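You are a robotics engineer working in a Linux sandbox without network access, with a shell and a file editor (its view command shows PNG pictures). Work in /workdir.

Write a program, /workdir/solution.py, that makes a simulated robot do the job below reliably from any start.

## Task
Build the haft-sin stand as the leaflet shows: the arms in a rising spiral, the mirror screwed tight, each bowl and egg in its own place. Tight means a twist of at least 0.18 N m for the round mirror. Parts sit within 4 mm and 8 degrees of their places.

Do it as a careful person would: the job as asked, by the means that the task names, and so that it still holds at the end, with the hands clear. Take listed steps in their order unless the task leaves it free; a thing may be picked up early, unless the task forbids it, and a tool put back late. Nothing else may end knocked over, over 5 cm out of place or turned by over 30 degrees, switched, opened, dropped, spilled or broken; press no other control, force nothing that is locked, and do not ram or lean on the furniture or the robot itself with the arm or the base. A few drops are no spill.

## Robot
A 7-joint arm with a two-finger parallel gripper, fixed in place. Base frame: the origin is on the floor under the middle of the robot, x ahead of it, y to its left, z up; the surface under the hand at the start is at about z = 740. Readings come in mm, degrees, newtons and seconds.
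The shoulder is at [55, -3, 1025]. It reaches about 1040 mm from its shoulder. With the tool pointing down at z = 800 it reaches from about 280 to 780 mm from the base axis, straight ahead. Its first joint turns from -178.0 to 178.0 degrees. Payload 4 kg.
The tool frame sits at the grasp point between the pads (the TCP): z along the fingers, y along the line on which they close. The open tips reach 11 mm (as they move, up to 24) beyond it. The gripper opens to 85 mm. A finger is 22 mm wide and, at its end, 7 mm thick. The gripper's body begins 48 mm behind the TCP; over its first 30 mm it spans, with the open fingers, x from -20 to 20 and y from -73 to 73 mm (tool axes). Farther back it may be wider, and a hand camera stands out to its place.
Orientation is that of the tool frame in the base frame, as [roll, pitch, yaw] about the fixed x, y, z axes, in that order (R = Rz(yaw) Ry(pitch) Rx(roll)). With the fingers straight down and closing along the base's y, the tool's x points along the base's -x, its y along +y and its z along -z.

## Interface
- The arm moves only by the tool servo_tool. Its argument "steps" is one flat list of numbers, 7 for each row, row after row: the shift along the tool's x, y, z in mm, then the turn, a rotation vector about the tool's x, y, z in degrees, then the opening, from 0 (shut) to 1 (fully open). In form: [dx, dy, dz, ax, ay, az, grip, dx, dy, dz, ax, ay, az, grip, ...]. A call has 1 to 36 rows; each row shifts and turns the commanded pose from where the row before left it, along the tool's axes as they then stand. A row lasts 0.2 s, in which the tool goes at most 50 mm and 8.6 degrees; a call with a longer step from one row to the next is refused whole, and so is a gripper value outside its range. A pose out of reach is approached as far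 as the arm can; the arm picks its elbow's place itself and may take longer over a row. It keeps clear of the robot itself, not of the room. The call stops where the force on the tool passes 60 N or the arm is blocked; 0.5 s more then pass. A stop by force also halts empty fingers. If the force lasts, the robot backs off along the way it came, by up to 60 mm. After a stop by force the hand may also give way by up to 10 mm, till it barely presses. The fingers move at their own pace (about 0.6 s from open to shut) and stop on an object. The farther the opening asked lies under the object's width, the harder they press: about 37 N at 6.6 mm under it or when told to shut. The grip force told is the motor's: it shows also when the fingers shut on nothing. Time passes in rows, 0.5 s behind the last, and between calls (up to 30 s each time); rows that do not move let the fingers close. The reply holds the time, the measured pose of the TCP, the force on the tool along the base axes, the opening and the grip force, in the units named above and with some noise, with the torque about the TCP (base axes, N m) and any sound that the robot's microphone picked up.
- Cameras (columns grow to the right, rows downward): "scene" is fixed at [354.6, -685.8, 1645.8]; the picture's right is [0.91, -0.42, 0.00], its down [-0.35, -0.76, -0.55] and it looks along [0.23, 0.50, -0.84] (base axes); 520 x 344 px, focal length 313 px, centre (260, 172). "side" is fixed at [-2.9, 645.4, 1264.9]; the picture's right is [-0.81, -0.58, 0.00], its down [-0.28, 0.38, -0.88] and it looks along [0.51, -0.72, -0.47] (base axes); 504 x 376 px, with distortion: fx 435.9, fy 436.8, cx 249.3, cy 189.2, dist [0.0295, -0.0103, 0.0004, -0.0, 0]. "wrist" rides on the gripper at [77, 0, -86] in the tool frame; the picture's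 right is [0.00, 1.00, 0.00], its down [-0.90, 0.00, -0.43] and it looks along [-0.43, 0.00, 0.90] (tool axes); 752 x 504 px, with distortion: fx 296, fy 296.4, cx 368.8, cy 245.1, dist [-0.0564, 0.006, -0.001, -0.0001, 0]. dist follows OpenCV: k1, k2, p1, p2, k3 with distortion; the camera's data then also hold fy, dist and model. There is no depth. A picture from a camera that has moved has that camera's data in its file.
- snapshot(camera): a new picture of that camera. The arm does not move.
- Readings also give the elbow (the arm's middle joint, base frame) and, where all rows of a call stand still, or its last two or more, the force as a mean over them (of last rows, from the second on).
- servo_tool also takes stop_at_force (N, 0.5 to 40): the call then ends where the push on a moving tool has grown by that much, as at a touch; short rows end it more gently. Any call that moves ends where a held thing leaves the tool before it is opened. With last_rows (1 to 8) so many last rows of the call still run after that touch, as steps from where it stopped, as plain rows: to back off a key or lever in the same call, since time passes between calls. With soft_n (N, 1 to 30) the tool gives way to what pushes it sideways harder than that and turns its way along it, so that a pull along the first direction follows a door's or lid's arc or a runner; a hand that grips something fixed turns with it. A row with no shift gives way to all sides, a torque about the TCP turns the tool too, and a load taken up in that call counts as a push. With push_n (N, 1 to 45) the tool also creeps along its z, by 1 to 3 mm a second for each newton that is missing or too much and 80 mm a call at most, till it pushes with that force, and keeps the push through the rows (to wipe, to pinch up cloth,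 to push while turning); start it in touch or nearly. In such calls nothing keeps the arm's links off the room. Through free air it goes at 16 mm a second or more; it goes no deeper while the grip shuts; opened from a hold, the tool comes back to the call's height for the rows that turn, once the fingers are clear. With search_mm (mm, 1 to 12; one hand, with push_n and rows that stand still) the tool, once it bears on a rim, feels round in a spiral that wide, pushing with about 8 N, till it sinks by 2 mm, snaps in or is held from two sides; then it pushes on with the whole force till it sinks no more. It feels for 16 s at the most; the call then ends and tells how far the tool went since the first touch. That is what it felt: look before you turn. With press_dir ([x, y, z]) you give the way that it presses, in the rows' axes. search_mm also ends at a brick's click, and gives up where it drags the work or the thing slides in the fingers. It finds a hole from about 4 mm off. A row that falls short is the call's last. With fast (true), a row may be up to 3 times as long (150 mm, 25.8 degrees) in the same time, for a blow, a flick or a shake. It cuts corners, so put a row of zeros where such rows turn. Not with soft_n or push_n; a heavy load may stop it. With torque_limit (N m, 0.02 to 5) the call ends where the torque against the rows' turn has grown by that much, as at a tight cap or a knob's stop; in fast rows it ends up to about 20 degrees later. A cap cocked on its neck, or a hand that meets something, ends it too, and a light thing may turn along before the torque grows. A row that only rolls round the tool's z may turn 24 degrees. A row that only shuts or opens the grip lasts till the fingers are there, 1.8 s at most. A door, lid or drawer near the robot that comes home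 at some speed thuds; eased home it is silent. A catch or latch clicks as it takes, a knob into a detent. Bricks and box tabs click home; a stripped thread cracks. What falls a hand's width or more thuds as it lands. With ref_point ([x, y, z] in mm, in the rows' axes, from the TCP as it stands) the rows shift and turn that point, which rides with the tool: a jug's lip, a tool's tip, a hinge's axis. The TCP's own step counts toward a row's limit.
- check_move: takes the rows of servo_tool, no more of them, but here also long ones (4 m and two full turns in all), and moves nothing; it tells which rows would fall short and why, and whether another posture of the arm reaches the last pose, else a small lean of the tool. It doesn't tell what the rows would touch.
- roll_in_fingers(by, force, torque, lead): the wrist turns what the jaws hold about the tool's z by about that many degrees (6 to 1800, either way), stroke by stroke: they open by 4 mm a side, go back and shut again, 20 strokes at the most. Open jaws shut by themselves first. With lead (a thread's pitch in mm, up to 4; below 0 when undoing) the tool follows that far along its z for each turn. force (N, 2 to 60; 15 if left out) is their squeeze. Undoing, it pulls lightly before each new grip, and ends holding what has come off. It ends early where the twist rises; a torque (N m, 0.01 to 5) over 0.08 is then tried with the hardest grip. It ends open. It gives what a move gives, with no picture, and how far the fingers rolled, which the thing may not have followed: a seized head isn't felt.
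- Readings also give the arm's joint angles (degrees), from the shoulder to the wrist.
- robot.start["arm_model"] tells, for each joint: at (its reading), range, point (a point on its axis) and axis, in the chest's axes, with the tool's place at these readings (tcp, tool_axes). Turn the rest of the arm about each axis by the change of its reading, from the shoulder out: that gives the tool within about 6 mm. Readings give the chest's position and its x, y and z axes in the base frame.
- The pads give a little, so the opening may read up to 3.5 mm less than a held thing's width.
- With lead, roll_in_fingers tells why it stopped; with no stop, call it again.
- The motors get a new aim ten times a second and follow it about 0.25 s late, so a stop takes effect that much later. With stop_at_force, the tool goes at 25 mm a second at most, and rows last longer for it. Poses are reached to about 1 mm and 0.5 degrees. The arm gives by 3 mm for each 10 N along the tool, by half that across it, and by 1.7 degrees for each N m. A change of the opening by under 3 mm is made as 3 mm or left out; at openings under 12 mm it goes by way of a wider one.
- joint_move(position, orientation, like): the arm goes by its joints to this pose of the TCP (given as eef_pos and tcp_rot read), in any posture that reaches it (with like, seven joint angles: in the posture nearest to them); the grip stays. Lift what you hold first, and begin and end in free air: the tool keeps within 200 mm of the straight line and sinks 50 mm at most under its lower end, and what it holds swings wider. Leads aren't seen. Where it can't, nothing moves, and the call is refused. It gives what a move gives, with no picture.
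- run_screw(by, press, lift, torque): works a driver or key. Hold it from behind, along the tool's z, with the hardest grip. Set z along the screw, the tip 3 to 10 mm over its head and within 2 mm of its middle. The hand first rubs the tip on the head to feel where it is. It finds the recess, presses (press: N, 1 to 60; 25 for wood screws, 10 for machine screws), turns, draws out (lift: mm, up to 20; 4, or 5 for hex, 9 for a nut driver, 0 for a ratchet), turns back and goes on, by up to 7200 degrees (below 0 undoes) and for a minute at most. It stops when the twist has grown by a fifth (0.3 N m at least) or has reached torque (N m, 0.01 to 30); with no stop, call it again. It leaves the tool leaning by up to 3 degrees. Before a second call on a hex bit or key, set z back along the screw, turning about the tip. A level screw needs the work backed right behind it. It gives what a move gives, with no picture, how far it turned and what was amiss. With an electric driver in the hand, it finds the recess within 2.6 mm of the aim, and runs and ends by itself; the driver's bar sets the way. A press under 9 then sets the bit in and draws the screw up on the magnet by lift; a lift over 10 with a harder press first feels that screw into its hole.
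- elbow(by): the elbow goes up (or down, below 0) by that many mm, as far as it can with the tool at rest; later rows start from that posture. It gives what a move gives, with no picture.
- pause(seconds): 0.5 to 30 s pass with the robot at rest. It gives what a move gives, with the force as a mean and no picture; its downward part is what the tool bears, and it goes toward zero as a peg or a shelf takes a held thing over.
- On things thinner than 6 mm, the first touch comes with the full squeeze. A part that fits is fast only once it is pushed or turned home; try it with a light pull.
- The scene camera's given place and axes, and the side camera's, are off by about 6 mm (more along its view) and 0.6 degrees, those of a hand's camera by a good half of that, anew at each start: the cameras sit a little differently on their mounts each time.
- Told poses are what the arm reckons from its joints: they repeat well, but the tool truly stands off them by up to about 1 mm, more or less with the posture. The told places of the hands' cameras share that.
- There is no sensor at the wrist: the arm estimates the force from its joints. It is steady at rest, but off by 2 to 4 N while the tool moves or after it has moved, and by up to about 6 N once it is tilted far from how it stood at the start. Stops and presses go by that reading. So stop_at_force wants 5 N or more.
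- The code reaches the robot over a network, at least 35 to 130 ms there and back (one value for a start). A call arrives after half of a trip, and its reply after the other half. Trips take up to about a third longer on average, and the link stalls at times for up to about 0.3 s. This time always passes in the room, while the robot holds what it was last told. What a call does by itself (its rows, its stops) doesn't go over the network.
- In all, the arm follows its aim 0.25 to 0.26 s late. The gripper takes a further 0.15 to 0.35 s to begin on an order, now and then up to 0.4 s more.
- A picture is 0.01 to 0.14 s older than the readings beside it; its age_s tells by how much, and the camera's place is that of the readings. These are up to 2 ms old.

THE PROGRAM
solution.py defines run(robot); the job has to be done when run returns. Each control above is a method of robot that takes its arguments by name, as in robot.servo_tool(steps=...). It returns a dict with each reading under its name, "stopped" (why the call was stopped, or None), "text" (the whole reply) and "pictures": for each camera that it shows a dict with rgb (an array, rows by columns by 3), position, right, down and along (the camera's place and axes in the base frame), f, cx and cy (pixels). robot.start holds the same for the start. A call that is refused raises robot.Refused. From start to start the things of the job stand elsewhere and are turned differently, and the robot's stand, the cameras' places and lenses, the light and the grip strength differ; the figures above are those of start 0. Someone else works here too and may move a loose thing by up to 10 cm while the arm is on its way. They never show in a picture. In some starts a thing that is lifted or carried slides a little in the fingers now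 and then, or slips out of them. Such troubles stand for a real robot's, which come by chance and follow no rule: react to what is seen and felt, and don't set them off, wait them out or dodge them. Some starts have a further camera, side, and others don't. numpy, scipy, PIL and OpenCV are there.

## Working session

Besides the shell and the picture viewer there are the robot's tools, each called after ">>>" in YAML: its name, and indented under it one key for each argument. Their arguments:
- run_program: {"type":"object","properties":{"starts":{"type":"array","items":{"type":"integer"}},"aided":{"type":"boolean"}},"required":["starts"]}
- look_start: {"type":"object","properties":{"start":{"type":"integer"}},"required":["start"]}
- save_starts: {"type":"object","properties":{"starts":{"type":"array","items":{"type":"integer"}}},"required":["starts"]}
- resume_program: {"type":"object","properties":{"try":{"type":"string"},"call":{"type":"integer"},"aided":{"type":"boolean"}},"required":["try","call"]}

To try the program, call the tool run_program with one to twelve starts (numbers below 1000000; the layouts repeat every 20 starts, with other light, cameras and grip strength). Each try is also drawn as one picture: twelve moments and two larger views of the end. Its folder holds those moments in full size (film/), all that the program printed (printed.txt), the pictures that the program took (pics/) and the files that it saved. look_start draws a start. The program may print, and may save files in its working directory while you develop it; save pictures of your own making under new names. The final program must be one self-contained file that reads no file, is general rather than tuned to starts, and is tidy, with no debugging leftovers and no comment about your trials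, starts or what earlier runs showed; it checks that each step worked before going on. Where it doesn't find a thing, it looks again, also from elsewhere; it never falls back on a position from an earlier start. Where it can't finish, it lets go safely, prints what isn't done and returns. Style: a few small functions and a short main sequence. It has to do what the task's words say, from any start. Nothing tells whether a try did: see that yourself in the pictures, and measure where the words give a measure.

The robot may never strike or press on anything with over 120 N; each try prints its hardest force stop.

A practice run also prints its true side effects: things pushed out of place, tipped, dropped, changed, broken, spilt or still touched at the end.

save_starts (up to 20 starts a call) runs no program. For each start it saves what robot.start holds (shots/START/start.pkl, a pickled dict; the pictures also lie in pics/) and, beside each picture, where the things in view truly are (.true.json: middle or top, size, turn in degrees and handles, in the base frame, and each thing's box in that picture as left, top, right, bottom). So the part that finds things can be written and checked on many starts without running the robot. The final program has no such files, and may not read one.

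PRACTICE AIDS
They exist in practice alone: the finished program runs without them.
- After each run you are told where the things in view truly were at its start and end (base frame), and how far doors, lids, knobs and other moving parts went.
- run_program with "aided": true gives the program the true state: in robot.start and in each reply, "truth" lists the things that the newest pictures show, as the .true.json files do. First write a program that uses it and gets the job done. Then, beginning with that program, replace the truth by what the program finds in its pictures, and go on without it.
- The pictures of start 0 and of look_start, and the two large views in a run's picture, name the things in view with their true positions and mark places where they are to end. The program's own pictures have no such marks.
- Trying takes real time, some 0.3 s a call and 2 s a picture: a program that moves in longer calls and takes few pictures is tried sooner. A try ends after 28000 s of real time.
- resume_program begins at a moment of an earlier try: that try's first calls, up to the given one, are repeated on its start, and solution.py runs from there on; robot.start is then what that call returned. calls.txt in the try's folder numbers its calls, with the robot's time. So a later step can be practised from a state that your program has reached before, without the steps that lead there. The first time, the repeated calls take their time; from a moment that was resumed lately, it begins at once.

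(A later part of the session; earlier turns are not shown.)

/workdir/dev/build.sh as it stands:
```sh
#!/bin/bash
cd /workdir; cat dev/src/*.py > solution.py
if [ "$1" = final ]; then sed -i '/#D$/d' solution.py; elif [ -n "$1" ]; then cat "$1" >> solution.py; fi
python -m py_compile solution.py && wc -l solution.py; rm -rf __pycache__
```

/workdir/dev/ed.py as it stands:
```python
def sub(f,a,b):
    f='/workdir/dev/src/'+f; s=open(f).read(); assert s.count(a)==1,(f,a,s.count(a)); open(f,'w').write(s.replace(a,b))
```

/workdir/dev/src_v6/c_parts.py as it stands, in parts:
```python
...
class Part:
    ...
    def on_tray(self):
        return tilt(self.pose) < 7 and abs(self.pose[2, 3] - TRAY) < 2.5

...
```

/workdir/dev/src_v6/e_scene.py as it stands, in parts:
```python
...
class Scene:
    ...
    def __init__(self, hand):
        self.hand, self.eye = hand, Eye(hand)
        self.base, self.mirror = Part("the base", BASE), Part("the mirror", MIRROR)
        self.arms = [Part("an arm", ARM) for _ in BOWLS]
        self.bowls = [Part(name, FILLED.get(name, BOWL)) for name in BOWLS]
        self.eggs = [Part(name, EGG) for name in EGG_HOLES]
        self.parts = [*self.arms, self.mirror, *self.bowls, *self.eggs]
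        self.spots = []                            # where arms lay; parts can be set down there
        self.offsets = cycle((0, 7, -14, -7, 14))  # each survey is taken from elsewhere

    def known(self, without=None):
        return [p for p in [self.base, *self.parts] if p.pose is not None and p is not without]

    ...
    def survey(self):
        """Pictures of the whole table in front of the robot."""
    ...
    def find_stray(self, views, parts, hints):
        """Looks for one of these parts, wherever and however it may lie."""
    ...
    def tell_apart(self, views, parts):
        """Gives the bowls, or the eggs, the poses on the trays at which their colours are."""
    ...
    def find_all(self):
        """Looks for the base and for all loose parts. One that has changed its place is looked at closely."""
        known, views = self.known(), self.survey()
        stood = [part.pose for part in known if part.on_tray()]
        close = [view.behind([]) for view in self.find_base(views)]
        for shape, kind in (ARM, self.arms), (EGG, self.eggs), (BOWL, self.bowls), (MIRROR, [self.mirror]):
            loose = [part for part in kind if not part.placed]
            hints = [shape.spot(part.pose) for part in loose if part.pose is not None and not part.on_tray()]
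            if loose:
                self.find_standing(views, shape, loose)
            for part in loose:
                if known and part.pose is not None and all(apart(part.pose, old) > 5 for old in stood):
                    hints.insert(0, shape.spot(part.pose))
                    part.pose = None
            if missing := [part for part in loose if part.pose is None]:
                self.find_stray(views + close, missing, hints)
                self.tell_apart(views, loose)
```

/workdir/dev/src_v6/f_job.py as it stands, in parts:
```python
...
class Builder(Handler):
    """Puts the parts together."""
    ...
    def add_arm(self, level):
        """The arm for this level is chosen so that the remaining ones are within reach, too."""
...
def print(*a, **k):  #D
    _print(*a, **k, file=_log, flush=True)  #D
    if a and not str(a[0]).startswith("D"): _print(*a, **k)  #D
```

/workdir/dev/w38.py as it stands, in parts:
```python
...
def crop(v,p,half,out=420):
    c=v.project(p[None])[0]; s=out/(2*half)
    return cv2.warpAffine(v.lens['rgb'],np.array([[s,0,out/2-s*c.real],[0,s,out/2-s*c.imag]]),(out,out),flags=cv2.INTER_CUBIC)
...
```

View /workdir/runs/052_start103/film.png

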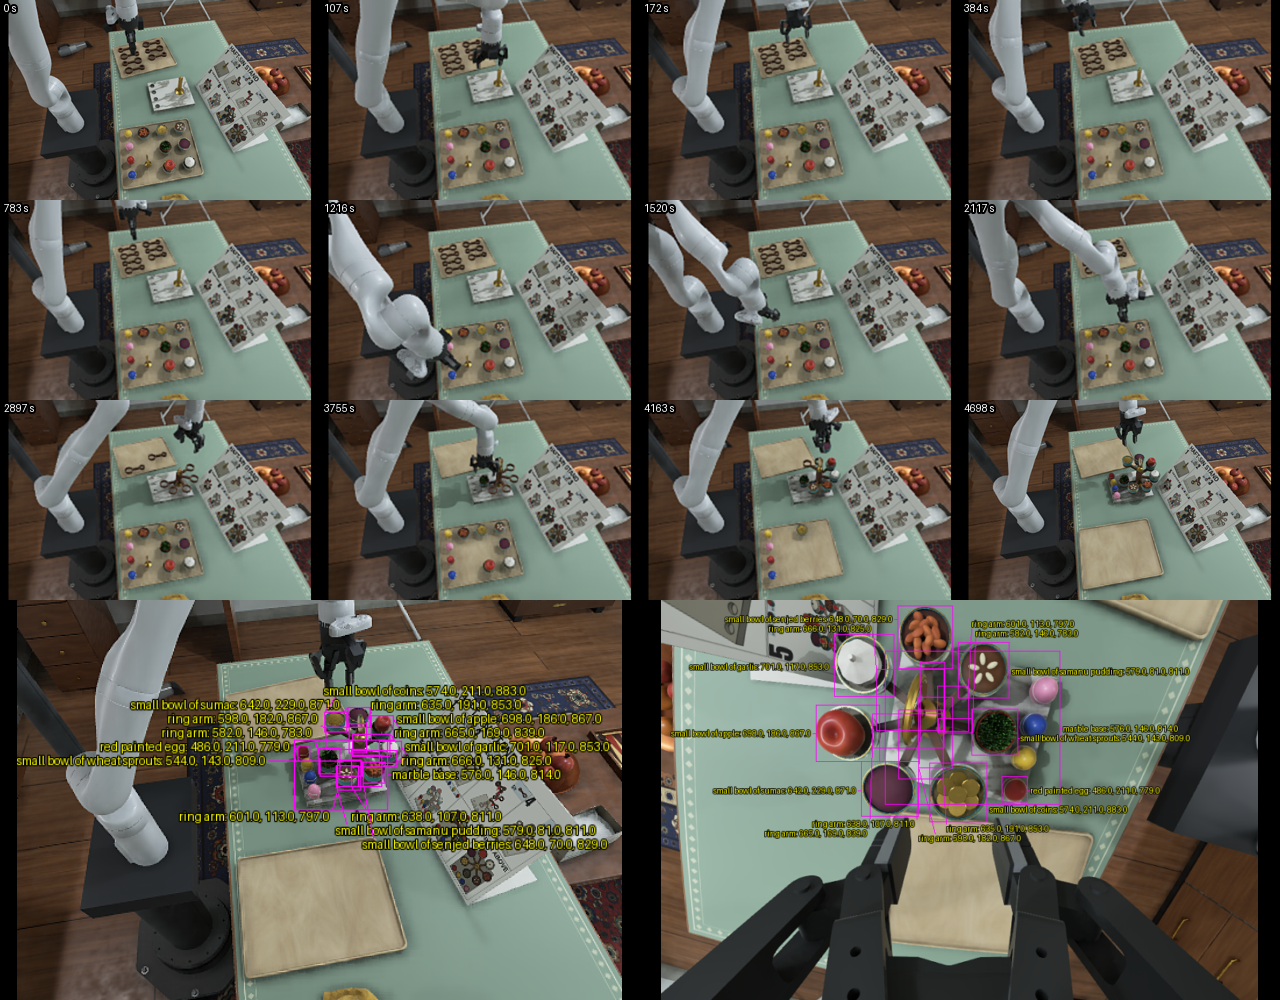

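```bash
cd /workdir/dev; export OMP_NUM_THREADS=1; R=$(for i in 100 101 102 104 105 106 107 108 109; do echo 052_start$i; done); time python w39.py $R 2>&1 | tail -50
```

```text
052_start100
   yellow 0.87 0.7  0.87 0.7  tilt 0.87 5.5  |  0.88 0.4  0.88 0.4  tilt 0.86 2.4
   blue   0.82 0.1  0.83 0.2  tilt 0.81 7.6  |  0.85 1.6  0.85 1.8  tilt 0.83 3.5
   red    0.82 0.6  0.83 0.6  tilt 0.82 5.1  |  0.84 1.0  0.84 1.0  tilt 0.85 2.9
   pink   0.82 0.5  0.83 0.5  tilt 0.80 3.3  |  0.83 0.9  0.82 0.9  tilt 0.79 2.0
052_start101
   yellow 0.84 0.1  0.84 0.1  tilt 0.84 6.7  |  0.87 0.4  0.87 0.4  tilt 0.84 3.0
   blue   0.76 1.3  0.76 1.3  tilt 0.78 9.7  |  0.85 0.4  0.85 0.4  tilt 0.86 1.2
   red    0.79 1.3  0.79 1.3  tilt 0.77 4.2  |  0.84 0.9  0.83 1.4  tilt 0.85 1.7
   pink   0.80 0.4  0.80 0.5  tilt 0.79 5.3  |  0.81 0.7  0.81 0.8  tilt 0.79 2.7
052_start102
   yellow 0.77 0.6  0.77 0.6  tilt 0.77 5.8  |  0.86 0.7  0.85 0.7  tilt 0.84 2.4
   blue   0.80 1.2  0.80 1.2  tilt 0.82 6.9  |  0.82 0.6  0.82 0.7  tilt 0.84 1.7
   red    0.86 0.9  0.86 1.2  tilt 0.84 3.4  |  0.82 0.6  0.82 0.6  tilt 0.83 2.0
   pink   0.84 0.2  0.84 0.2  tilt 0.82 3.9  |  0.83 0.2  0.83 0.2  tilt 0.85 0.5
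052_start104
   yellow 0.85 0.4  0.85 0.4  tilt 0.84 5.8  |  0.86 0.4  0.85 0.4  tilt 0.85 2.5
   blue   0.81 0.9  0.81 0.9  tilt 0.81 8.6  |  0.85 0.3  0.85 0.3  tilt 0.86 2.2
   red    0.84 1.0  0.84 1.0  tilt 0.80 3.7  |  0.85 0.7  0.85 0.7  tilt 0.85 0.4
   pink   0.84 0.7  0.84 0.7  tilt 0.82 4.2  |  0.80 0.4  0.80 0.4  tilt 0.79 2.2
052_start105
   yellow 0.83 1.1  0.83 1.1  tilt 0.83 4.6  |  0.82 0.5  0.82 0.5  tilt 0.80 2.6
   blue   0.76 0.9  0.76 0.9  tilt 0.79 7.9  |  0.82 0.5  0.82 0.5  tilt 0.83 2.4
   red    0.75 0.4  0.75 0.6  tilt 0.76 4.2  |  0.81 0.6  0.81 0.6  tilt 0.82 2.4
   pink   0.81 0.1  0.81 0.1  tilt 0.79 4.9  |  0.79 0.3  0.79 0.3  tilt 0.79 1.7
052_start106
   yellow 0.86 0.7  0.86 0.7  tilt 0.84 7.6  |  0.84 0.5  0.84 0.5  tilt 0.82 3.8
   blue   0.77 0.2  0.78 0.1  tilt 0.79 9.5  |  0.75 0.2  0.75 0.2  tilt 0.82 6.7
   red    0.75 0.9  0.75 0.9  tilt 0.72 7.1  |  0.76 0.6  0.76 0.6  tilt 0.77 4.6
   pink   0.79 0.5  0.79 0.5  tilt 0.74 6.0  |  0.75 0.7  0.75 0.7  tilt 0.72 3.3
052_start107
   yellow 0.83 0.3  0.83 0.4  tilt 0.82 8.1  |  0.86 0.2  0.86 0.2  tilt 0.84 3.7
   blue   0.80 1.8  0.80 1.8  tilt 0.79 10.2  |  0.85 0.4  0.85 0.4  tilt 0.85 0.7
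   red    0.80 0.6  0.80 0.6  tilt 0.78 5.6  |  0.77 0.6  0.77 0.6  tilt 0.78 1.6
   pink   0.77 0.4  0.77 0.4  tilt 0.76 5.3  |  0.78 0.6  0.77 0.8  tilt 0.71 3.5
052_start108
   yellow 0.85 0.9  0.85 0.9  tilt 0.83 6.5  |  0.84 0.8  0.84 0.8  tilt 0.82 2.9
   blue   0.80 0.4  0.80 0.4  tilt 0.82 8.3  |  0.79 0.2  0.79 0.2  tilt 0.83 4.9
   red    0.80 0.3  0.82 1.0  tilt 0.80 5.2  |  0.82 0.6  0.83 1.1  tilt 0.83 2.6
   pink   0.83 0.4  0.83 0.4  tilt 0.79 4.5  |  0.77 0.2  0.77 0.2  tilt 0.76 1.5
052_start109
   yellow 0.82 0.7  0.82 0.9  tilt 0.82 6.6  |  0.87 0.9  0.87 0.9  tilt 0.86 3.2
   blue   0.82 1.1  0.82 1.1  tilt 0.82 10.1  |  0.80 1.5  0.78 1.6  tilt 0.82 5.6
   red    0.84 1.5  0.84 1.6  tilt 0.83 3.1  |  0.83 0.8  0.83 0.8  tilt 0.83 1.3
   pink   0.84 0.4  0.84 0.4  tilt 0.81 5.9  |  0.81 0.4  0.81 0.4  tilt 0.78 3.5
real	0m45.822s
user	1m20.351s
sys	0m1.268s
```

```bash
cd /workdir/runs/052_start102; grep -n "search_mm" calls.txt | cut -c1-260 | head; echo; for s in 100 101 103 104 105 106 107 108 109; do echo $s $(grep -c search_mm ../052_start$s/calls.txt); done; head -3 calls.txt | cut -c1-250
```

```text
100 0
101 0
103 0
104 0
105 0
106 0
107 0
108 0
109 0
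1 1.1 s pause
2 1.8 s servo_tool
3 2.5 s servo_tool
```

View /workdir/runs/052_start102/film.png

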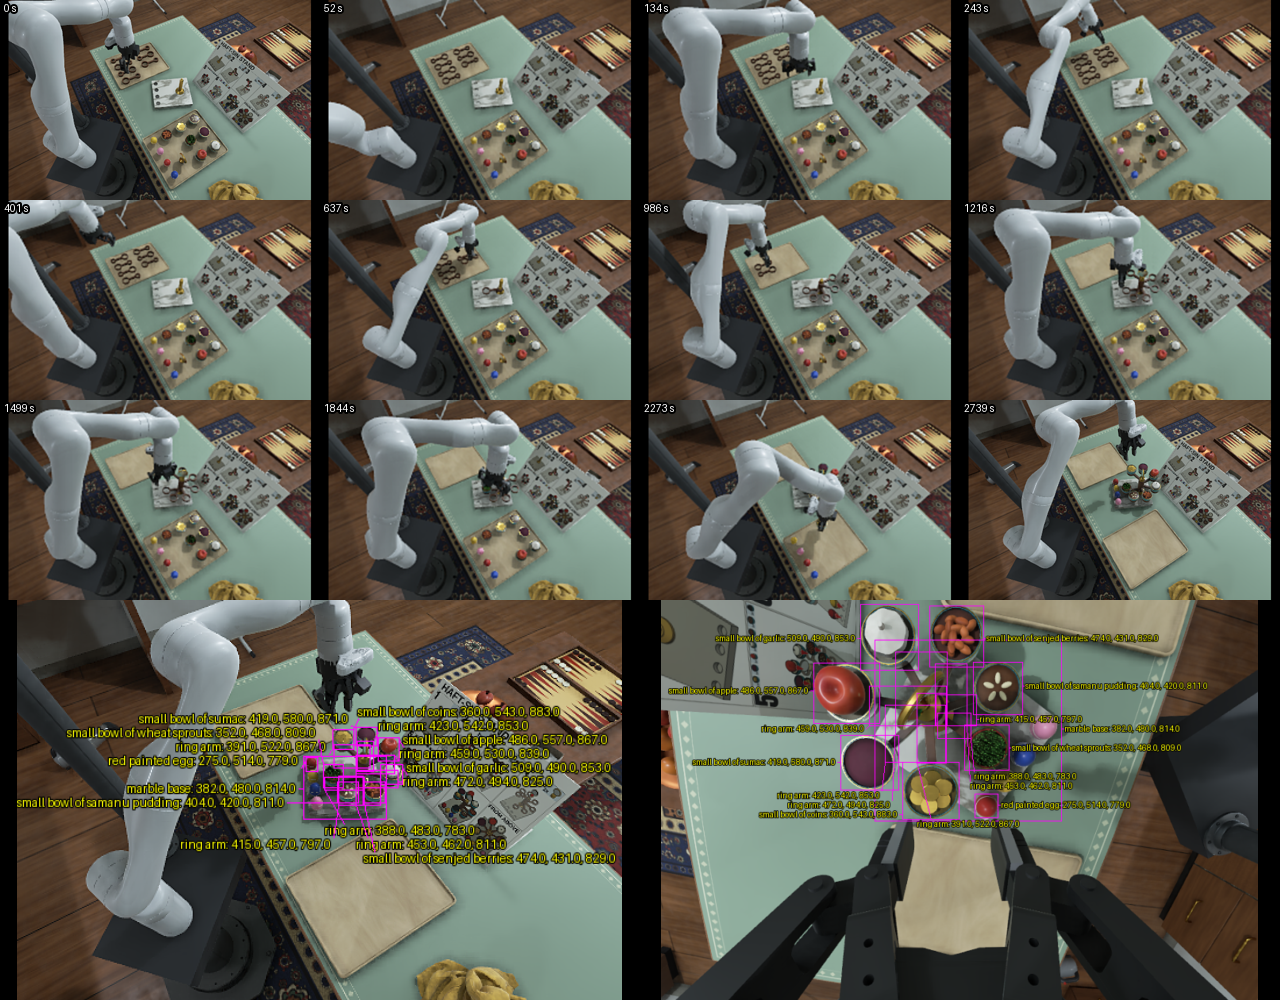

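```bash
cd /workdir/runs/052_start102; ls pics | grep png | wc -l; awk '{print $1,$2,$4}' calls.txt | awk '$3=="snapshot"{printf "%s@%s ", $1,$2}' | fold -w 200 | head -12; ls pics | head -8; cat printed.txt
```

```text
161
9@15.4 12@19.0 15@22.3 18@25.7 21@29.1 24@32.5 27@35.8 30@39.2 33@42.6 36@46.0 39@49.4 42@52.8 50@93.8 57@105.8 65@121.2 74@142.6 82@157.9 90@173.1 96@183.3 107@243.7 111@248.6 114@252.8 128@268.0 133
@278.5 164@398.0 167@401.5 170@404.8 173@408.3 176@411.7 179@415.1 182@418.4 185@421.8 188@425.2 191@428.5 194@432.1 197@435.4 205@448.2 212@460.0 217@466.4 223@478.1 232@527.5 236@532.3 239@536.5 253
@552.2 258@562.0 266@589.4 277@624.0 281@629.0 284@633.4 304@668.4 309@678.5 316@700.9 329@742.2 333@747.2 336@751.6 351@769.9 356@779.7 363@799.9 373@825.9 377@831.1 380@835.5 397@852.8 402@863.0 408
@879.6 415@899.4 419@904.5 422@908.9 439@933.6 444@943.6 450@957.7 461@986.8 465@992.1 468@996.3 488@1029.8 493@1039.6 498@1050.4 510@1086.2 514@1091.5 517@1095.6 532@1112.0 537@1122.0 542@1129.8 549@
1145.6 553@1150.7 556@1154.8 572@1174.1 603@1213.3 639@1268.2 675@1323.8 711@1378.5 747@1433.8 784@1489.3 820@1544.4 856@1599.3 904@1666.6 911@1679.9 918@1691.8 922@1697.4 928@1709.3 938@1747.4 942@17
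52.3 945@1756.6 967@1801.6 974@1814.1 986@1861.1 990@1866.0 993@1870.2 1004@1888.8 1013@1903.9 1019@1926.2 1023@1931.0 1026@1935.2 1038@1955.4 1045@1967.5 1052@1990.3 1056@1995.5 1059@1999.8 1080@2040
.2 1087@2052.4 1100@2095.6 1104@2100.2 1107@2104.6 1124@2130.3 1131@2142.7 1141@2175.0 1145@2179.9 1148@2184.2 1163@2206.3 1170@2219.4 1182@2258.2 1186@2263.1 1189@2267.3 1202@2287.2 1209@2299.9 1216@
2323.5 1220@2329.1 1223@2333.4 1238@2355.1 1248@2380.8 1257@2410.8 1261@2415.8 1264@2420.0 1291@2466.1 1301@2491.2 1312@2536.1 1316@2541.0 1319@2545.2 1340@2577.8 1350@2603.3 1358@2633.9 1362@2638.8 1
365@2643.0 1384@2669.1 1394@2694.6 1399@2709.7 1406@2721.7 1410@2727.3 1416@2739.0 000_scene.json
000_scene.png
000_side.json
000_side.png
000_wrist.json
000_wrist.png
013_wrist.json
013_wrist.png
Trouble: an arm does not go home
The stand is built.
```

```bash
cd /workdir/runs/052_start102; sed -n 120,165p calls.txt | tr '\n' ';'; echo; python - <<'E'
import glob,json
from PIL import Image
fs=sorted(glob.glob('pics/*_wrist.png'))
print([f[5:8] for f in fs[18:50]])
sel=[fs[i] for i in (22,23,24,44,45,46)]
W=Image.new('RGB',(1500,800))
for k,f in enumerate(sel):
    im=Image.open(f).crop((243,150,493,350)).resize((500,400),Image.LANCZOS); W.paste(im,(500*(k%3),400*(k//3)))
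W.save('/workdir/dev/t102.png')
E
```

```text
120 260.4 s joint_move;121 261.7 s joint_move;122 262.8 s joint_move;123 264.0 s joint_move;124 265.0 s joint_move;125 266.1 s joint_move;126 266.9 s servo_tool;127 267.9 s pause;128 268.0 s snapshot;129 270.1 s servo_tool;130 270.8 s servo_tool;131 277.4 s servo_tool;132 278.4 s pause;133 278.5 s snapshot;134 284.9 s servo_tool;135 302.1 s servo_tool;136 304.5 s servo_tool;137 321.6 s servo_tool;138 324.1 s servo_tool;139 341.2 s servo_tool;140 342.3 s pause;141 345.8 s servo_tool;142 347.0 s joint_move;143 348.2 s joint_move;144 349.5 s joint_move;145 350.7 s joint_move;146 352.1 s joint_move;147 353.2 s joint_move;148 354.6 s joint_move;149 356.0 s joint_move;150 356.8 s servo_tool;151 359.9 s servo_tool;152 365.7 s servo_tool;153 366.8 s servo_tool;154 368.6 s servo_tool;155 376.0 s servo_tool;156 377.6 s servo_tool;157 381.1 s servo_tool;158 384.3 s joint_move;159 386.5 s servo_tool;160 390.8 s servo_tool;161 395.3 s servo_tool;162 396.9 s servo_tool;163 397.9 s pause;164 398.0 s snapshot;165 400.4 s servo_tool;
['100', '101', '103', '103', '104', '105', '105', '106', '107', '108', '108', '109', '109', '110', '111', '112', '112', '112', '112', '114', '115', '116', '117', '117', '119', '119', '120', '121', '121', '121', '123', '124']
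```

View /workdir/dev/t102.png

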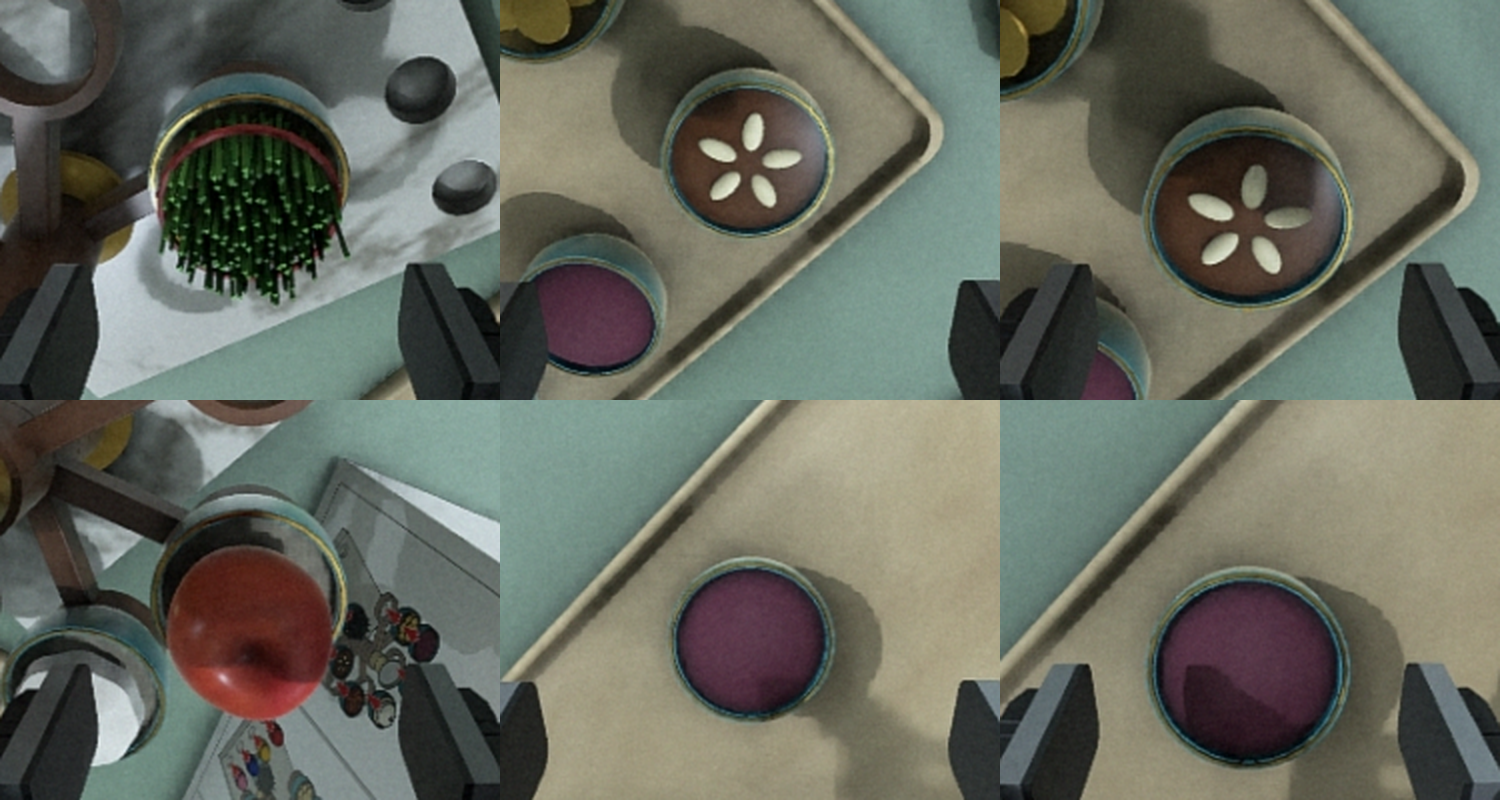

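```bash
cd /workdir/runs/052_start102; python - <<'E'
import glob,json,os
from PIL import Image
fs=sorted(glob.glob('pics/*_wrist.png'),key=lambda f:int(os.path.basename(f).split('_')[0]))
print([os.path.basename(f).split('_')[0] for f in fs[18:50]])
sel=[fs[i] for i in (22,23,24,43,44,45)]
W=Image.new('RGB',(1500,800))
for k,f in enumerate(sel):
    im=Image.open(f).crop((218,130,518,370)).resize((500,400),Image.LANCZOS); W.paste(im,(500*(k%3),400*(k//3)))
W.save('/workdir/dev/t102.png')
E
```

```text
['112', '119', '133', '137', '140', '155', '161', '201', '206', '209', '212', '215', '218', '221', '224', '228', '231', '234', '237', '246', '253', '258', '265', '275', '279', '283', '297', '302', '311', '323', '327', '330']
```

View /workdir/dev/t102.png

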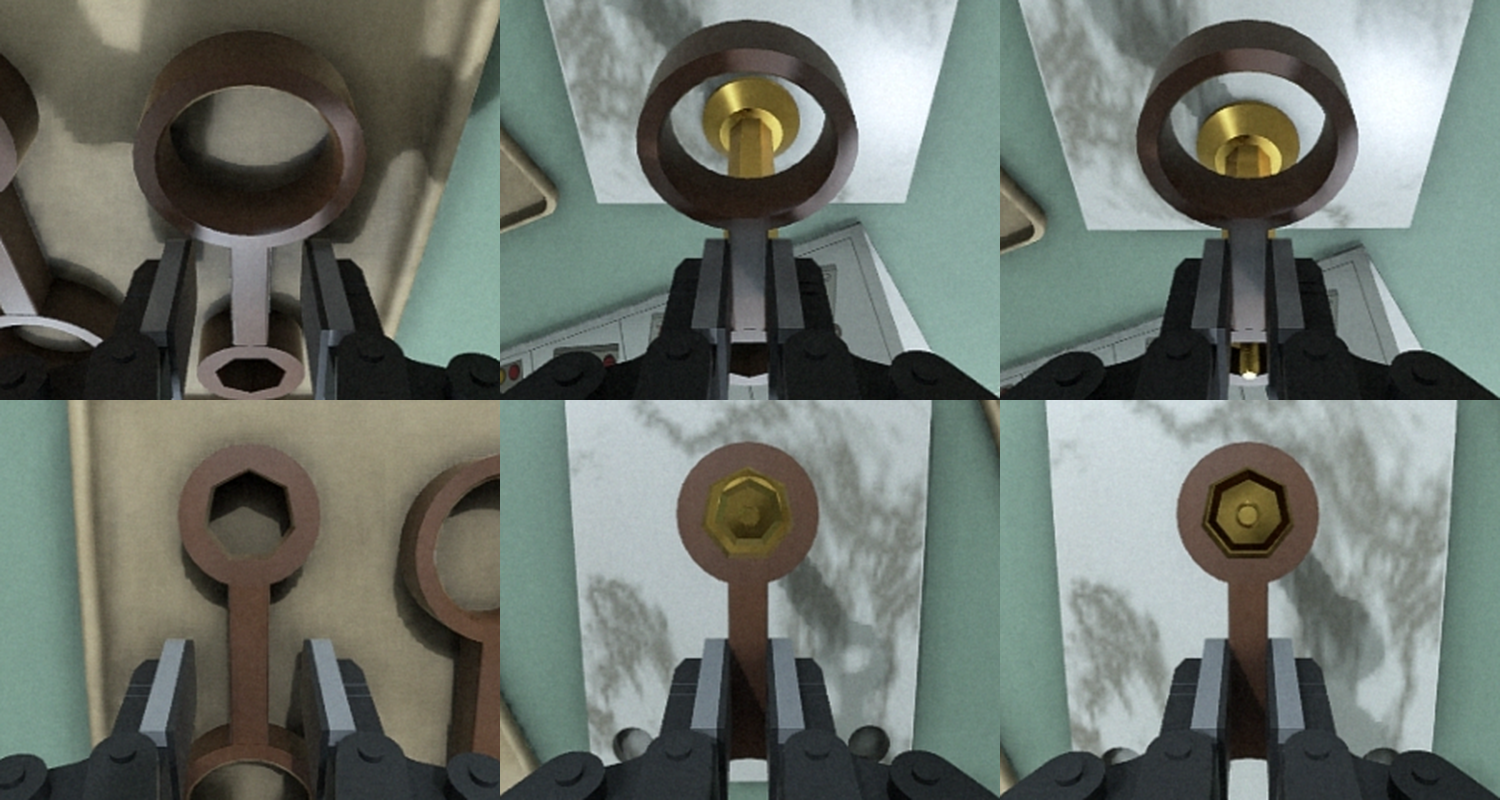

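```bash
cd /workdir/dev; python - <<'E'
from ed import sub
sub('e_scene.py','''        self.offsets = cycle((0, 7, -14, -7, 14))  # each survey is taken from elsewhere
''','''        self.offsets = cycle((0, 7, -14, -7, 14))  # each survey is taken from elsewhere
        self.surveyed = False
''')
sub('e_scene.py','''        known, views = self.known(), self.survey()
        stood = [part.pose for part in known if part.on_tray()]
''','''        stood, views = [part.pose for part in self.known() if part.on_tray()], self.survey()
''')
sub('e_scene.py','''if known and part.pose is not None and all(''','''if self.surveyed and part.pose is not None and all(''')
E
grep -n "def find_all" -A26 src/e_scene.py | cut -c1-200; grep -n "#D" src/f_job.py | cut -c1-220; cut -c1-170 exp25.py | head -40
```

```text
226:    def find_all(self):
227-        """Looks for the base and for all loose parts. One that has changed its place is looked at closely."""
228-        stood, views = [part.pose for part in self.known() if part.on_tray()], self.survey()
229-        close = [view.behind([]) for view in self.find_base(views)]
230-        for shape, kind in (ARM, self.arms), (EGG, self.eggs), (BOWL, self.bowls), (MIRROR, [self.mirror]):
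231-            loose = [part for part in kind if not part.placed]
232-            hints = [shape.spot(part.pose) for part in loose if part.pose is not None and not part.on_tray()]
233-            if loose:
234-                self.find_standing(views, shape, loose)
235-            for part in loose:
236-                if self.surveyed and part.pose is not None and all(apart(part.pose, old) > 5 for old in stood):
237-                    hints.insert(0, shape.spot(part.pose))
238-                    part.pose = None
239-            if missing := [part for part in loose if part.pose is None]:
240-                self.find_stray(views + close, missing, hints)
241-                self.tell_apart(views, loose)
122:        print("D   locate", round(score, 2), round(support(views[-1:], part.shape, pose), 2), change_between(part.pose, pose)[[0, 1, 5]])  #D
131:        print("D pick", part.name, round(awkwardness(self.scene, part, part.pose, hold), 1), hold.width, hand.polar(part.pose @ hold.tool).round(), hand.reply["time_s"])  #D
147:        print("D   grip", hand.width, hand.reply["grasp_force"], change_between(tool, hand.pose))  #D
173:        print("D   hold", np.round([f[0] for f in fits], 2).tolist(), change_between(pose, part.pose)[[0, 1, 2, 4]], self.hand.width)  #D
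191:        print("D   carry", np.round(heights).astype(int).tolist())  #D
196:            drop_test(self, part, [p is pose for p in way].index(True) / (len(way) - 1))  #D
206:        print("D   lower", round(hand.pose[2, 3] - tool[2, 3], 1), change_between(tool, hand.pose), hand.reply["ft_force"], bool(hand.reply["stopped"]))  #D
221:        print("D   park", round(cost), round(tilt(pose)), self.hand.polar(pose @ self.hold.tool).round())  #D
288:        print("D   wiggled", change_between(poses[-1], hand.pose), hand.reply["ft_force"])  #D
294:        print("D insert", hand.polar(base.pose @ place @ self.hold.tool).round(), round(awkwardness(self.scene, part, base.pose @ place, self.hold), 1))  #D
300:        print("D   hover", change_between(lifted(base.pose @ place @ self.hold.tool, rise), hand.pose))  #D
301:        drop_test(self, part, 2)  #D
304:            drop_test(self, part, 3)  #D
315:            print("D   search", str(hand.reply["stopped"])[:150])  #D
317:            print("D   found", change_between(goal, found))  #D
331:        print("D   placed", round(score, 2), change_between(part.pose, pose))  #D
363:            print("D %.2f" % twists[-1], end=" ")  #D
378:        print("D   mirror", round(score, 2), pose[:3, 3] - foot[:3, 3], "z, lag, facing", np.array([gripped[2, 3], lag, (heading(pose[:, 0]) - heading(self.scene.base.pose[:, 0])) % 180 - 90]))  #D
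442:    debug_start(builder)  #D
451:            if debug_trouble(builder): return  #D
455:import pickle, os  #D
456:RESUME, MAXT, _T = None, 5, []  #D
457:def debug_trouble(b):  #D
458:    sc = b.scene; print("D time", b.hand.reply["time_s"], b.hand.pose[:3, 3], b.hand.width)  #D
459:    pickle.dump(dict(parts=[(p.pose, p.placed) for p in [sc.base, *sc.arms, *sc.parts[7:]]], mount=sc.eye.mount, spots=sc.spots, tight=b.tight, twists=b.twists, hold=b.hold and (b.hold.tool, b.hold.width, b.hold.gap)
460:    _T.append(1); return len(_T) >= MAXT  #D
461:def debug_start(b):  #D
462:    if RESUME is None: return  #D
463:    st, sc = pickle.loads(RESUME), b.scene  #D
464:    for p, (pose, placed) in zip([sc.base, *sc.parts], st["parts"]): p.pose, p.placed = pose, placed  #D
465:    sc.eye.mount, sc.eye.calibrated, sc.spots, b.tight, b.hold, b.hand.opening, b.twists = st["mount"], True, st["spots"], st["tight"], st.get("hold") and Grasp(*st["hold"]), st["opening"], st.get("twists", [])  #D
466:    b.holding = None if st["holding"] is None else sc.parts[st["holding"]]  #D
467:DROPS = {}  #D
468:def drop_test(self, part, share):  #D
469:    todo = DROPS.get(part.name)  #D
470:    if todo and (todo[0] is None or share >= todo[0]):  #D
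471:        if todo[0] is None:  #D
472:            if share == 2: todo.pop(0)  #D
473:            return  #D
474:        todo.pop(0); print("DROP", part.name, round(share, 2), (self.hand.pose @ inv(self.hold.tool))[:3, 3])  #D
475:        self.hand.jaws(min(85, self.hand.width + 8)); self.hand.rest(); self.hand.slide(lifted(self.hand.pose, 40)); self.hand.jaws(0); raise Trouble("test drop")  #D
476:np.set_printoptions(precision=1, suppress=True, linewidth=200)  #D
477:def xy(p): return np.array([*p[:2, 3], heading(p[:, 0])])  #D
478:_log = open("log.txt", "w")  #D
479:_print = print  #D
480:def print(*a, **k):  #D
481:    _print(*a, **k, file=_log, flush=True)  #D
482:    if a and not str(a[0]).startswith("D"): _print(*a, **k)  #D
STATES = {2687: b'\x80\x04\x95\x19\x13\x00\x00\x00\x00\x00\x00}\x94(\x8c\x05parts\x94]\x94(\x8c\x16numpy._core.multiarray\x94\x8c\x0c_reconstruct\x94\x93\x94\x8c\x05numpy
MAXT, ROUNDS = 4, 6
_start = debug_start
def debug_start(b):
    global RESUME
    t = min(STATES, key=lambda k: abs(k - b.hand.reply["time_s"]))
    RESUME = STATES[t]
    _start(b)
    hand, part, goal = b.hand, b.holding, b.holding.pose
    b.fetch = lambda *a: None
    b.carry = lambda g: None
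    def insert(place):
        Builder.insert(b, place)
        hand.slide(lifted(hand.pose, 1.5) @ frame([7, 0, 0]), 1)
        hand.slide(lifted(hand.pose, -6), 1, stop_at_force=9)
    b.insert = insert
    import builtins
    _e = easiest
    globals()["easiest"] = lambda scene, part, pose, hold, yaw=0: (0, goal)
    try: b.add(part, b.scene.place_of(part))
    except Trouble as t: print("T", t)
    globals()["easiest"] = _e
    del b.fetch, b.carry, b.insert
```

```bash
cd /workdir/dev; python - <<'E'
from ed import sub
sub('e_scene.py','''                self.find_stray(views + close, missing, hints)
                self.tell_apart(views, loose)
''','''                self.find_stray(views + close, missing, hints)
                self.tell_apart(views, loose)
        self.surveyed = True
''')
E
cat > exp26.py <<'E'
MAXT, ROUNDS = 1, 1
def _build(self):
    self.add_arm(0)
Builder.build = _build
E
./build.sh dev/exp26.py
```

```text
1409 solution.py
```

>>> resume_program:
  try: "052_start102"
  call: 0
  aided: false

```text
refused: call: 1 to 1416 in that try
```

>>> resume_program:
  try: "052_start102"
  call: 1
  aided: false

```text
start 102: the program ran to its end; ended at 313 s after 145 calls; force stops 0; side effects: none; picture: runs/053_start102/film.png
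truly, at the start (base frame, mm): marble base middle [381.0, 480.0, 814.0], turned -69.0 degrees; ring arm middle [29.0, 612.0, 753.0], turned -136.0 degrees; ring arm middle [70.0, 565.0, 753.0], turned 44.0 degrees; ring arm middle [116.0, 521.0, 753.0], turned -136.0 degrees; ring arm middle [-17.0, 657.0, 753.0], turned 44.0 degrees; ring arm middle [104.0, 771.0, 753.0], turned -136.0 degrees; ring arm middle [146.0, 724.0, 753.0], turned 44.0 degrees; ring arm middle [191.0, 680.0, 753.0], turned -136.0 degrees; small bowl of garlic middle [663.0, 214.0, 776.0], turned -44.0 degrees; small bowl of wheat sprouts middle [540.0, 211.0, 774.0], turned -44.0 degrees; small bowl of samanu pudding middle [540.0, 335.0, 762.0], turned -44.0 degrees; small bowl of senjed berries middle [417.0, 209.0, 766.0], turned -44.0 degrees; small bowl of apple middle [602.0, 151.0, 776.0], turned -44.0 degrees; small bowl of sumac middle [602.0, 274.0, 766.0], turned -44.0 degrees; small bowl of coins middle [478.0, 272.0, 764.0], turned -44.0 degrees; red painted egg middle [451.0, 75.0, 773.0], turned -44.0 degrees
truly, at the end (base frame, mm): marble base middle [381.0, 480.0, 814.0], turned -69.0 degrees; ring arm middle [29.0, 612.0, 753.0], turned -136.0 degrees; ring arm middle [70.0, 565.0, 753.0], turned 44.0 degrees; ring arm middle [116.0, 521.0, 753.0], turned -136.0 degrees; ring arm middle [-17.0, 657.0, 753.0], turned 44.0 degrees; ring arm middle [387.0, 483.0, 782.0], turned -159.0 degrees; ring arm middle [146.0, 724.0, 753.0], turned 44.0 degrees; ring arm middle [191.0, 680.0, 753.0], turned -136.0 degrees; small bowl of garlic middle [663.0, 214.0, 776.0], turned -44.0 degrees; small bowl of wheat sprouts middle [540.0, 211.0, 774.0], turned -44.0 degrees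; small bowl of samanu pudding middle [540.0, 335.0, 762.0], turned -44.0 degrees; small bowl of senjed berries middle [417.0, 209.0, 766.0], turned -44.0 degrees; small bowl of apple middle [602.0, 151.0, 776.0], turned -44.0 degrees; small bowl of sumac middle [602.0, 274.0, 766.0], turned -44.0 degrees; small bowl of coins middle [478.0, 272.0, 764.0], turned -44.0 degrees; red painted egg middle [451.0, 75.0, 773.0], turned -44.0 degrees
Not done: an arm is not in place; the mirror is not in place; sprouts is not in place; samanu is not in place; senjed is not in place; garlic is not in place; apple is not in place; sumac is not in place; coins is not in place; yellow egg is not in place; blue egg is not in place; red egg is not in place; pink egg is not in place; the mirror is not tight
```

```bash
cd /workdir/runs/053_start102; cut -c1-200 log.txt | head -30; sed -n 126,146p calls.txt | tr '\n' ';'
```

```text
D base [0.9 0.9 0.3 0.3 0.3]
D calibrated [ 428.6  498.6 -158.8] [ 0.6  0.8 -1.2 -0.2  0.   0.2] [0.91, 0.86, 0.84, 0.81, 0.89, 0.87, 0.9, 0.88, 0.88, 0.89, 0.88]
D arm 0.75 [ 136.4  801.7 -136.4]; D arm 0.73 [114.7 693.8  43.6]; D arm 0.73 [-47.7 626.6  43.5]; D arm 0.71 [  61.1  642.8 -136.5]; D arm 0.71 [ 223.6  710.  -136.5]; D arm 0.7 [ 148.2  551.1 -136.4
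D egg 0.86 [496.8  30.5   0. ]; D egg 0.84 [361.1 163.5   0. ]; D egg 0.84 [451.5  74.6   0. ]; D egg 0.81 [406.6 119.2   0. ]; 
D yellow egg 2; blue egg 5; red egg 3; pink egg 4;
D uts 0.83 [602.2 274.5   0. ]; D anu 0.79 [540.4 335.2   0. ]; D jed 0.76 [417.8 208.7   0. ]; D lic 0.75 [478.8 272.    0. ]; D ple 0.74 [664.  213.4   0. ]; D mac 0.7 [602.9 150.4   0. ]; D ins 0.6
D sprouts 6; samanu 3; senjed 4; garlic 5; apple 3; sumac 3; coins 9;
D ror 0.57 [519.4 109.6 135.9]; 
D pick an arm 4.6 10 [770.  87. 774. 180.  15. 137.] 182.2
D   locate 0.68 0.68 [ 0.2 -0.1 -0. ]
D   locate 0.65 0.62 [0.  0.1 0. ]
D   locate 0.6 0.51 [ 0.1 -0.1  0. ]
D   grip 10.1 33.7 [-0.3 -0.1 -0.4  0.1 -0.1 -0. ]
D insert [581.  56. 804. 180.  15. 145.] 4.5
D   carry [805, 805, 805, 805, 930, 930, 930, 930, 930]
D   hold [0.72, 0.73] [ 0.3  0.3 -7.6 -0. ] 10.1
D   base 385 0.91 [ 0.5 -0.  -0. ] 0.91 [ 0.5 -0.  -0. ]
D   hover [-0.8  0.9 -0.1 -0.3 -0.1  0.2]
D   hold [0.62, 0.71] [-0.4  0.1  2.1  2. ] 10.1
D   lower -2.0 [ 0.6  0.2  1.9  0.2 -0.3 -0. ] [-0.1, -1.3, 0.4] True
D   placed 0.6 [ 0.9  0.2  0.   0.   0.  -0.3]
Not done: an arm is not in place; the mirror is not in place; sprouts is not in place; samanu is not in place; senjed is not in place; garlic is not in place; apple is not in place; sumac is not in pl
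126 265.8 s joint_move;127 266.6 s servo_tool;128 267.6 s pause;129 267.7 s snapshot;130 269.7 s servo_tool;131 270.5 s servo_tool;132 277.2 s servo_tool;133 278.3 s pause;134 278.3 s snapshot;135 286.5 s servo_tool;136 294.0 s servo_tool;137 300.6 s servo_tool;138 301.7 s servo_tool;139 303.5 s servo_tool;140 304.5 s pause;141 304.5 s snapshot;142 305.7 s pause;143 311.8 s servo_tool;144 313.4 s servo_tool;
```

```bash
cd /workdir/dev; cat > exp26.py <<'E'
MAXT, ROUNDS = 3, 2
def _build(self):
    self.add_arm(0)
Builder.build = _build
E
./build.sh dev/exp26.py
```

```text
1409 solution.py
```

>>> resume_program:
  try: "052_start103"
  call: 1
  aided: false

```text
start 103: the program ran to its end; ended at 481 s after 239 calls; force stops 0; side effects: none; picture: runs/054_start103/film.png
truly, at the start (base frame, mm): marble base middle [569.0, 92.0, 814.0], turned -88.0 degrees; ring arm middle [382.0, 438.0, 753.0], turned -172.0 degrees; ring arm middle [388.0, 375.0, 753.0], turned 8.0 degrees; ring arm middle [400.0, 313.0, 753.0], turned -172.0 degrees; ring arm middle [370.0, 500.0, 753.0], turned 8.0 degrees; ring arm middle [535.0, 524.0, 753.0], turned -172.0 degrees; ring arm middle [542.0, 461.0, 753.0], turned 8.0 degrees; ring arm middle [553.0, 398.0, 753.0], turned -172.0 degrees; small bowl of garlic middle [568.0, -298.0, 776.0], turned -90.0 degrees; small bowl of wheat sprouts middle [480.0, -211.0, 774.0], turned -90.0 degrees; small bowl of samanu pudding middle [569.0, -125.0, 762.0], turned -90.0 degrees; small bowl of senjed berries middle [393.0, -124.0, 766.0], turned -90.0 degrees; small bowl of apple middle [480.0, -298.0, 776.0], turned -90.0 degrees; small bowl of sumac middle [568.0, -212.0, 766.0], turned -90.0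 degrees; small bowl of coins middle [481.0, -125.0, 764.0], turned -90.0 degrees; red painted egg middle [320.0, -242.0, 773.0], turned -90.0 degrees
truly, at the end (base frame, mm): marble base middle [576.0, 146.0, 814.0], turned -87.0 degrees; ring arm middle [382.0, 438.0, 753.0], turned -172.0 degrees; ring arm middle [388.0, 375.0, 753.0], turned 8.0 degrees; ring arm middle [400.0, 313.0, 753.0], turned -172.0 degrees; ring arm middle [583.0, 146.0, 781.0], turned -177.0 degrees; ring arm middle [535.0, 524.0, 753.0], turned -172.0 degrees; ring arm middle [542.0, 461.0, 753.0], turned 8.0 degrees; ring arm middle [553.0, 398.0, 753.0], turned -172.0 degrees; small bowl of garlic middle [568.0, -298.0, 776.0], turned -90.0 degrees; small bowl of wheat sprouts middle [480.0, -211.0, 774.0], turned -90.0 degrees; small bowl of samanu pudding middle [569.0, -125.0, 762.0], turned -90.0 degrees; small bowl of senjed berries middle [393.0, -124.0, 766.0], turned -90.0 degrees; small bowl of apple middle [480.0, -298.0, 776.0], turned -90.0 degrees; small bowl of sumac middle [568.0, -212.0, 766.0], turned -90.0 degrees; small bowl of coins middle [481.0, -125.0, 764.0], turned -90.0 degrees; red painted egg middle [320.0, -242.0, 773.0], turned -90.0 degrees
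Trouble: the base has moved while it was measured
Not done: an arm is not in place; the mirror is not in place; sprouts is not in place; samanu is not in place; senjed is not in place; garlic is not in place; apple is not in place; sumac is not in place; coins is not in place; yellow egg is not in place; blue egg is not in place; red egg is not in place; pink egg is not in place; the mirror is not tight
```

```bash
cd /workdir; dev/build.sh final; awk 'length>120' solution.py | cut -c1-200; grep -nE '#D|debug|pickle|open\(' solution.py | cut -c1-200; cp solution.py dev/final_v4.py; diff dev/final_v3.py dev/final_v4.py; cd dev; export OMP_NUM_THREADS=1; (python ver.py 052_start100 052_start101 052_start102 052_start104 052_start105 > /tmp/a.txt 2>&1 &  python ver.py 052_start106 052_start107 052_start108 052_start109 > /tmp/b.txt 2>&1; wait); cat /tmp/a.txt /tmp/b.txt | cut -c1-75
```

```text
1346 solution.py
697a698
>         self.surveyed = False
897,898c898
<         known, views = self.known(), self.survey()
<         stood = [part.pose for part in known if part.on_tray()]
---
>         stood, views = [part.pose for part in self.known() if part.on_tray()], self.survey()
906c906
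<                 if known and part.pose is not None and all(apart(part.pose, old) > 5 for old in stood):
---
>                 if self.surveyed and part.pose is not None and all(apart(part.pose, old) > 5 for old in stood):
911a912
>         self.surveyed = True
052_start100 base 0.91 0.78 [-0.6  0.8 -0.2]
   the mirror 0.66 mid [0.1, -0.3, 0.1] tilt 0 | yellow egg 0.87 mid [-0.2,
052_start101 base 0.88 0.73 [-0.4  0.2 -0.1]
   the mirror 0.64 mid [0.0, -0.2, 1.0] tilt 0 | yellow egg 0.84 mid [0.3, 
052_start102 base 0.89 0.73 [-0.4 -0.2 -0. ]
   the mirror 0.62 mid [0.4, 0.2, 1.1] tilt 0 | yellow egg 0.77 mid [-0.2, 
052_start104 base 0.91 0.79 [ 0.1 -0.  -0.6]
   the mirror 0.66 mid [0.1, 0.2, 0.8] tilt 0 | yellow egg 0.84 mid [-0.2, 
052_start105 base 0.89 0.72 [-0.3  0.5 -0.1]
   the mirror 0.59 mid [0.2, -0.3, 1.1] tilt 1 | yellow egg 0.83 mid [-0.4,
052_start106 base 0.87 0.65 [-0.  -0.1 -0.1]
   the mirror 0.62 mid [-0.2, -0.0, 0.1] tilt 0 | yellow egg 0.85 mid [0.3,
052_start107 base 0.87 0.71 [-0.5  0.2 -0. ]
   the mirror 0.63 mid [-0.0, -0.1, -0.4] tilt 0 | yellow egg 0.81 mid [0.4
052_start108 base 0.89 0.75 [-0.1 -0.1 -0.1]
   the mirror 0.63 mid [-0.1, 0.3, 0.1] tilt 0 | yellow egg 0.82 mid [-0.7,
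052_start109 base 0.91 0.76 [ 0.4  0.5 -1.2]
   the mirror 0.62 mid [0.4, 0.2, 0.4] tilt 0 | yellow egg 0.82 mid [0.8, -
```

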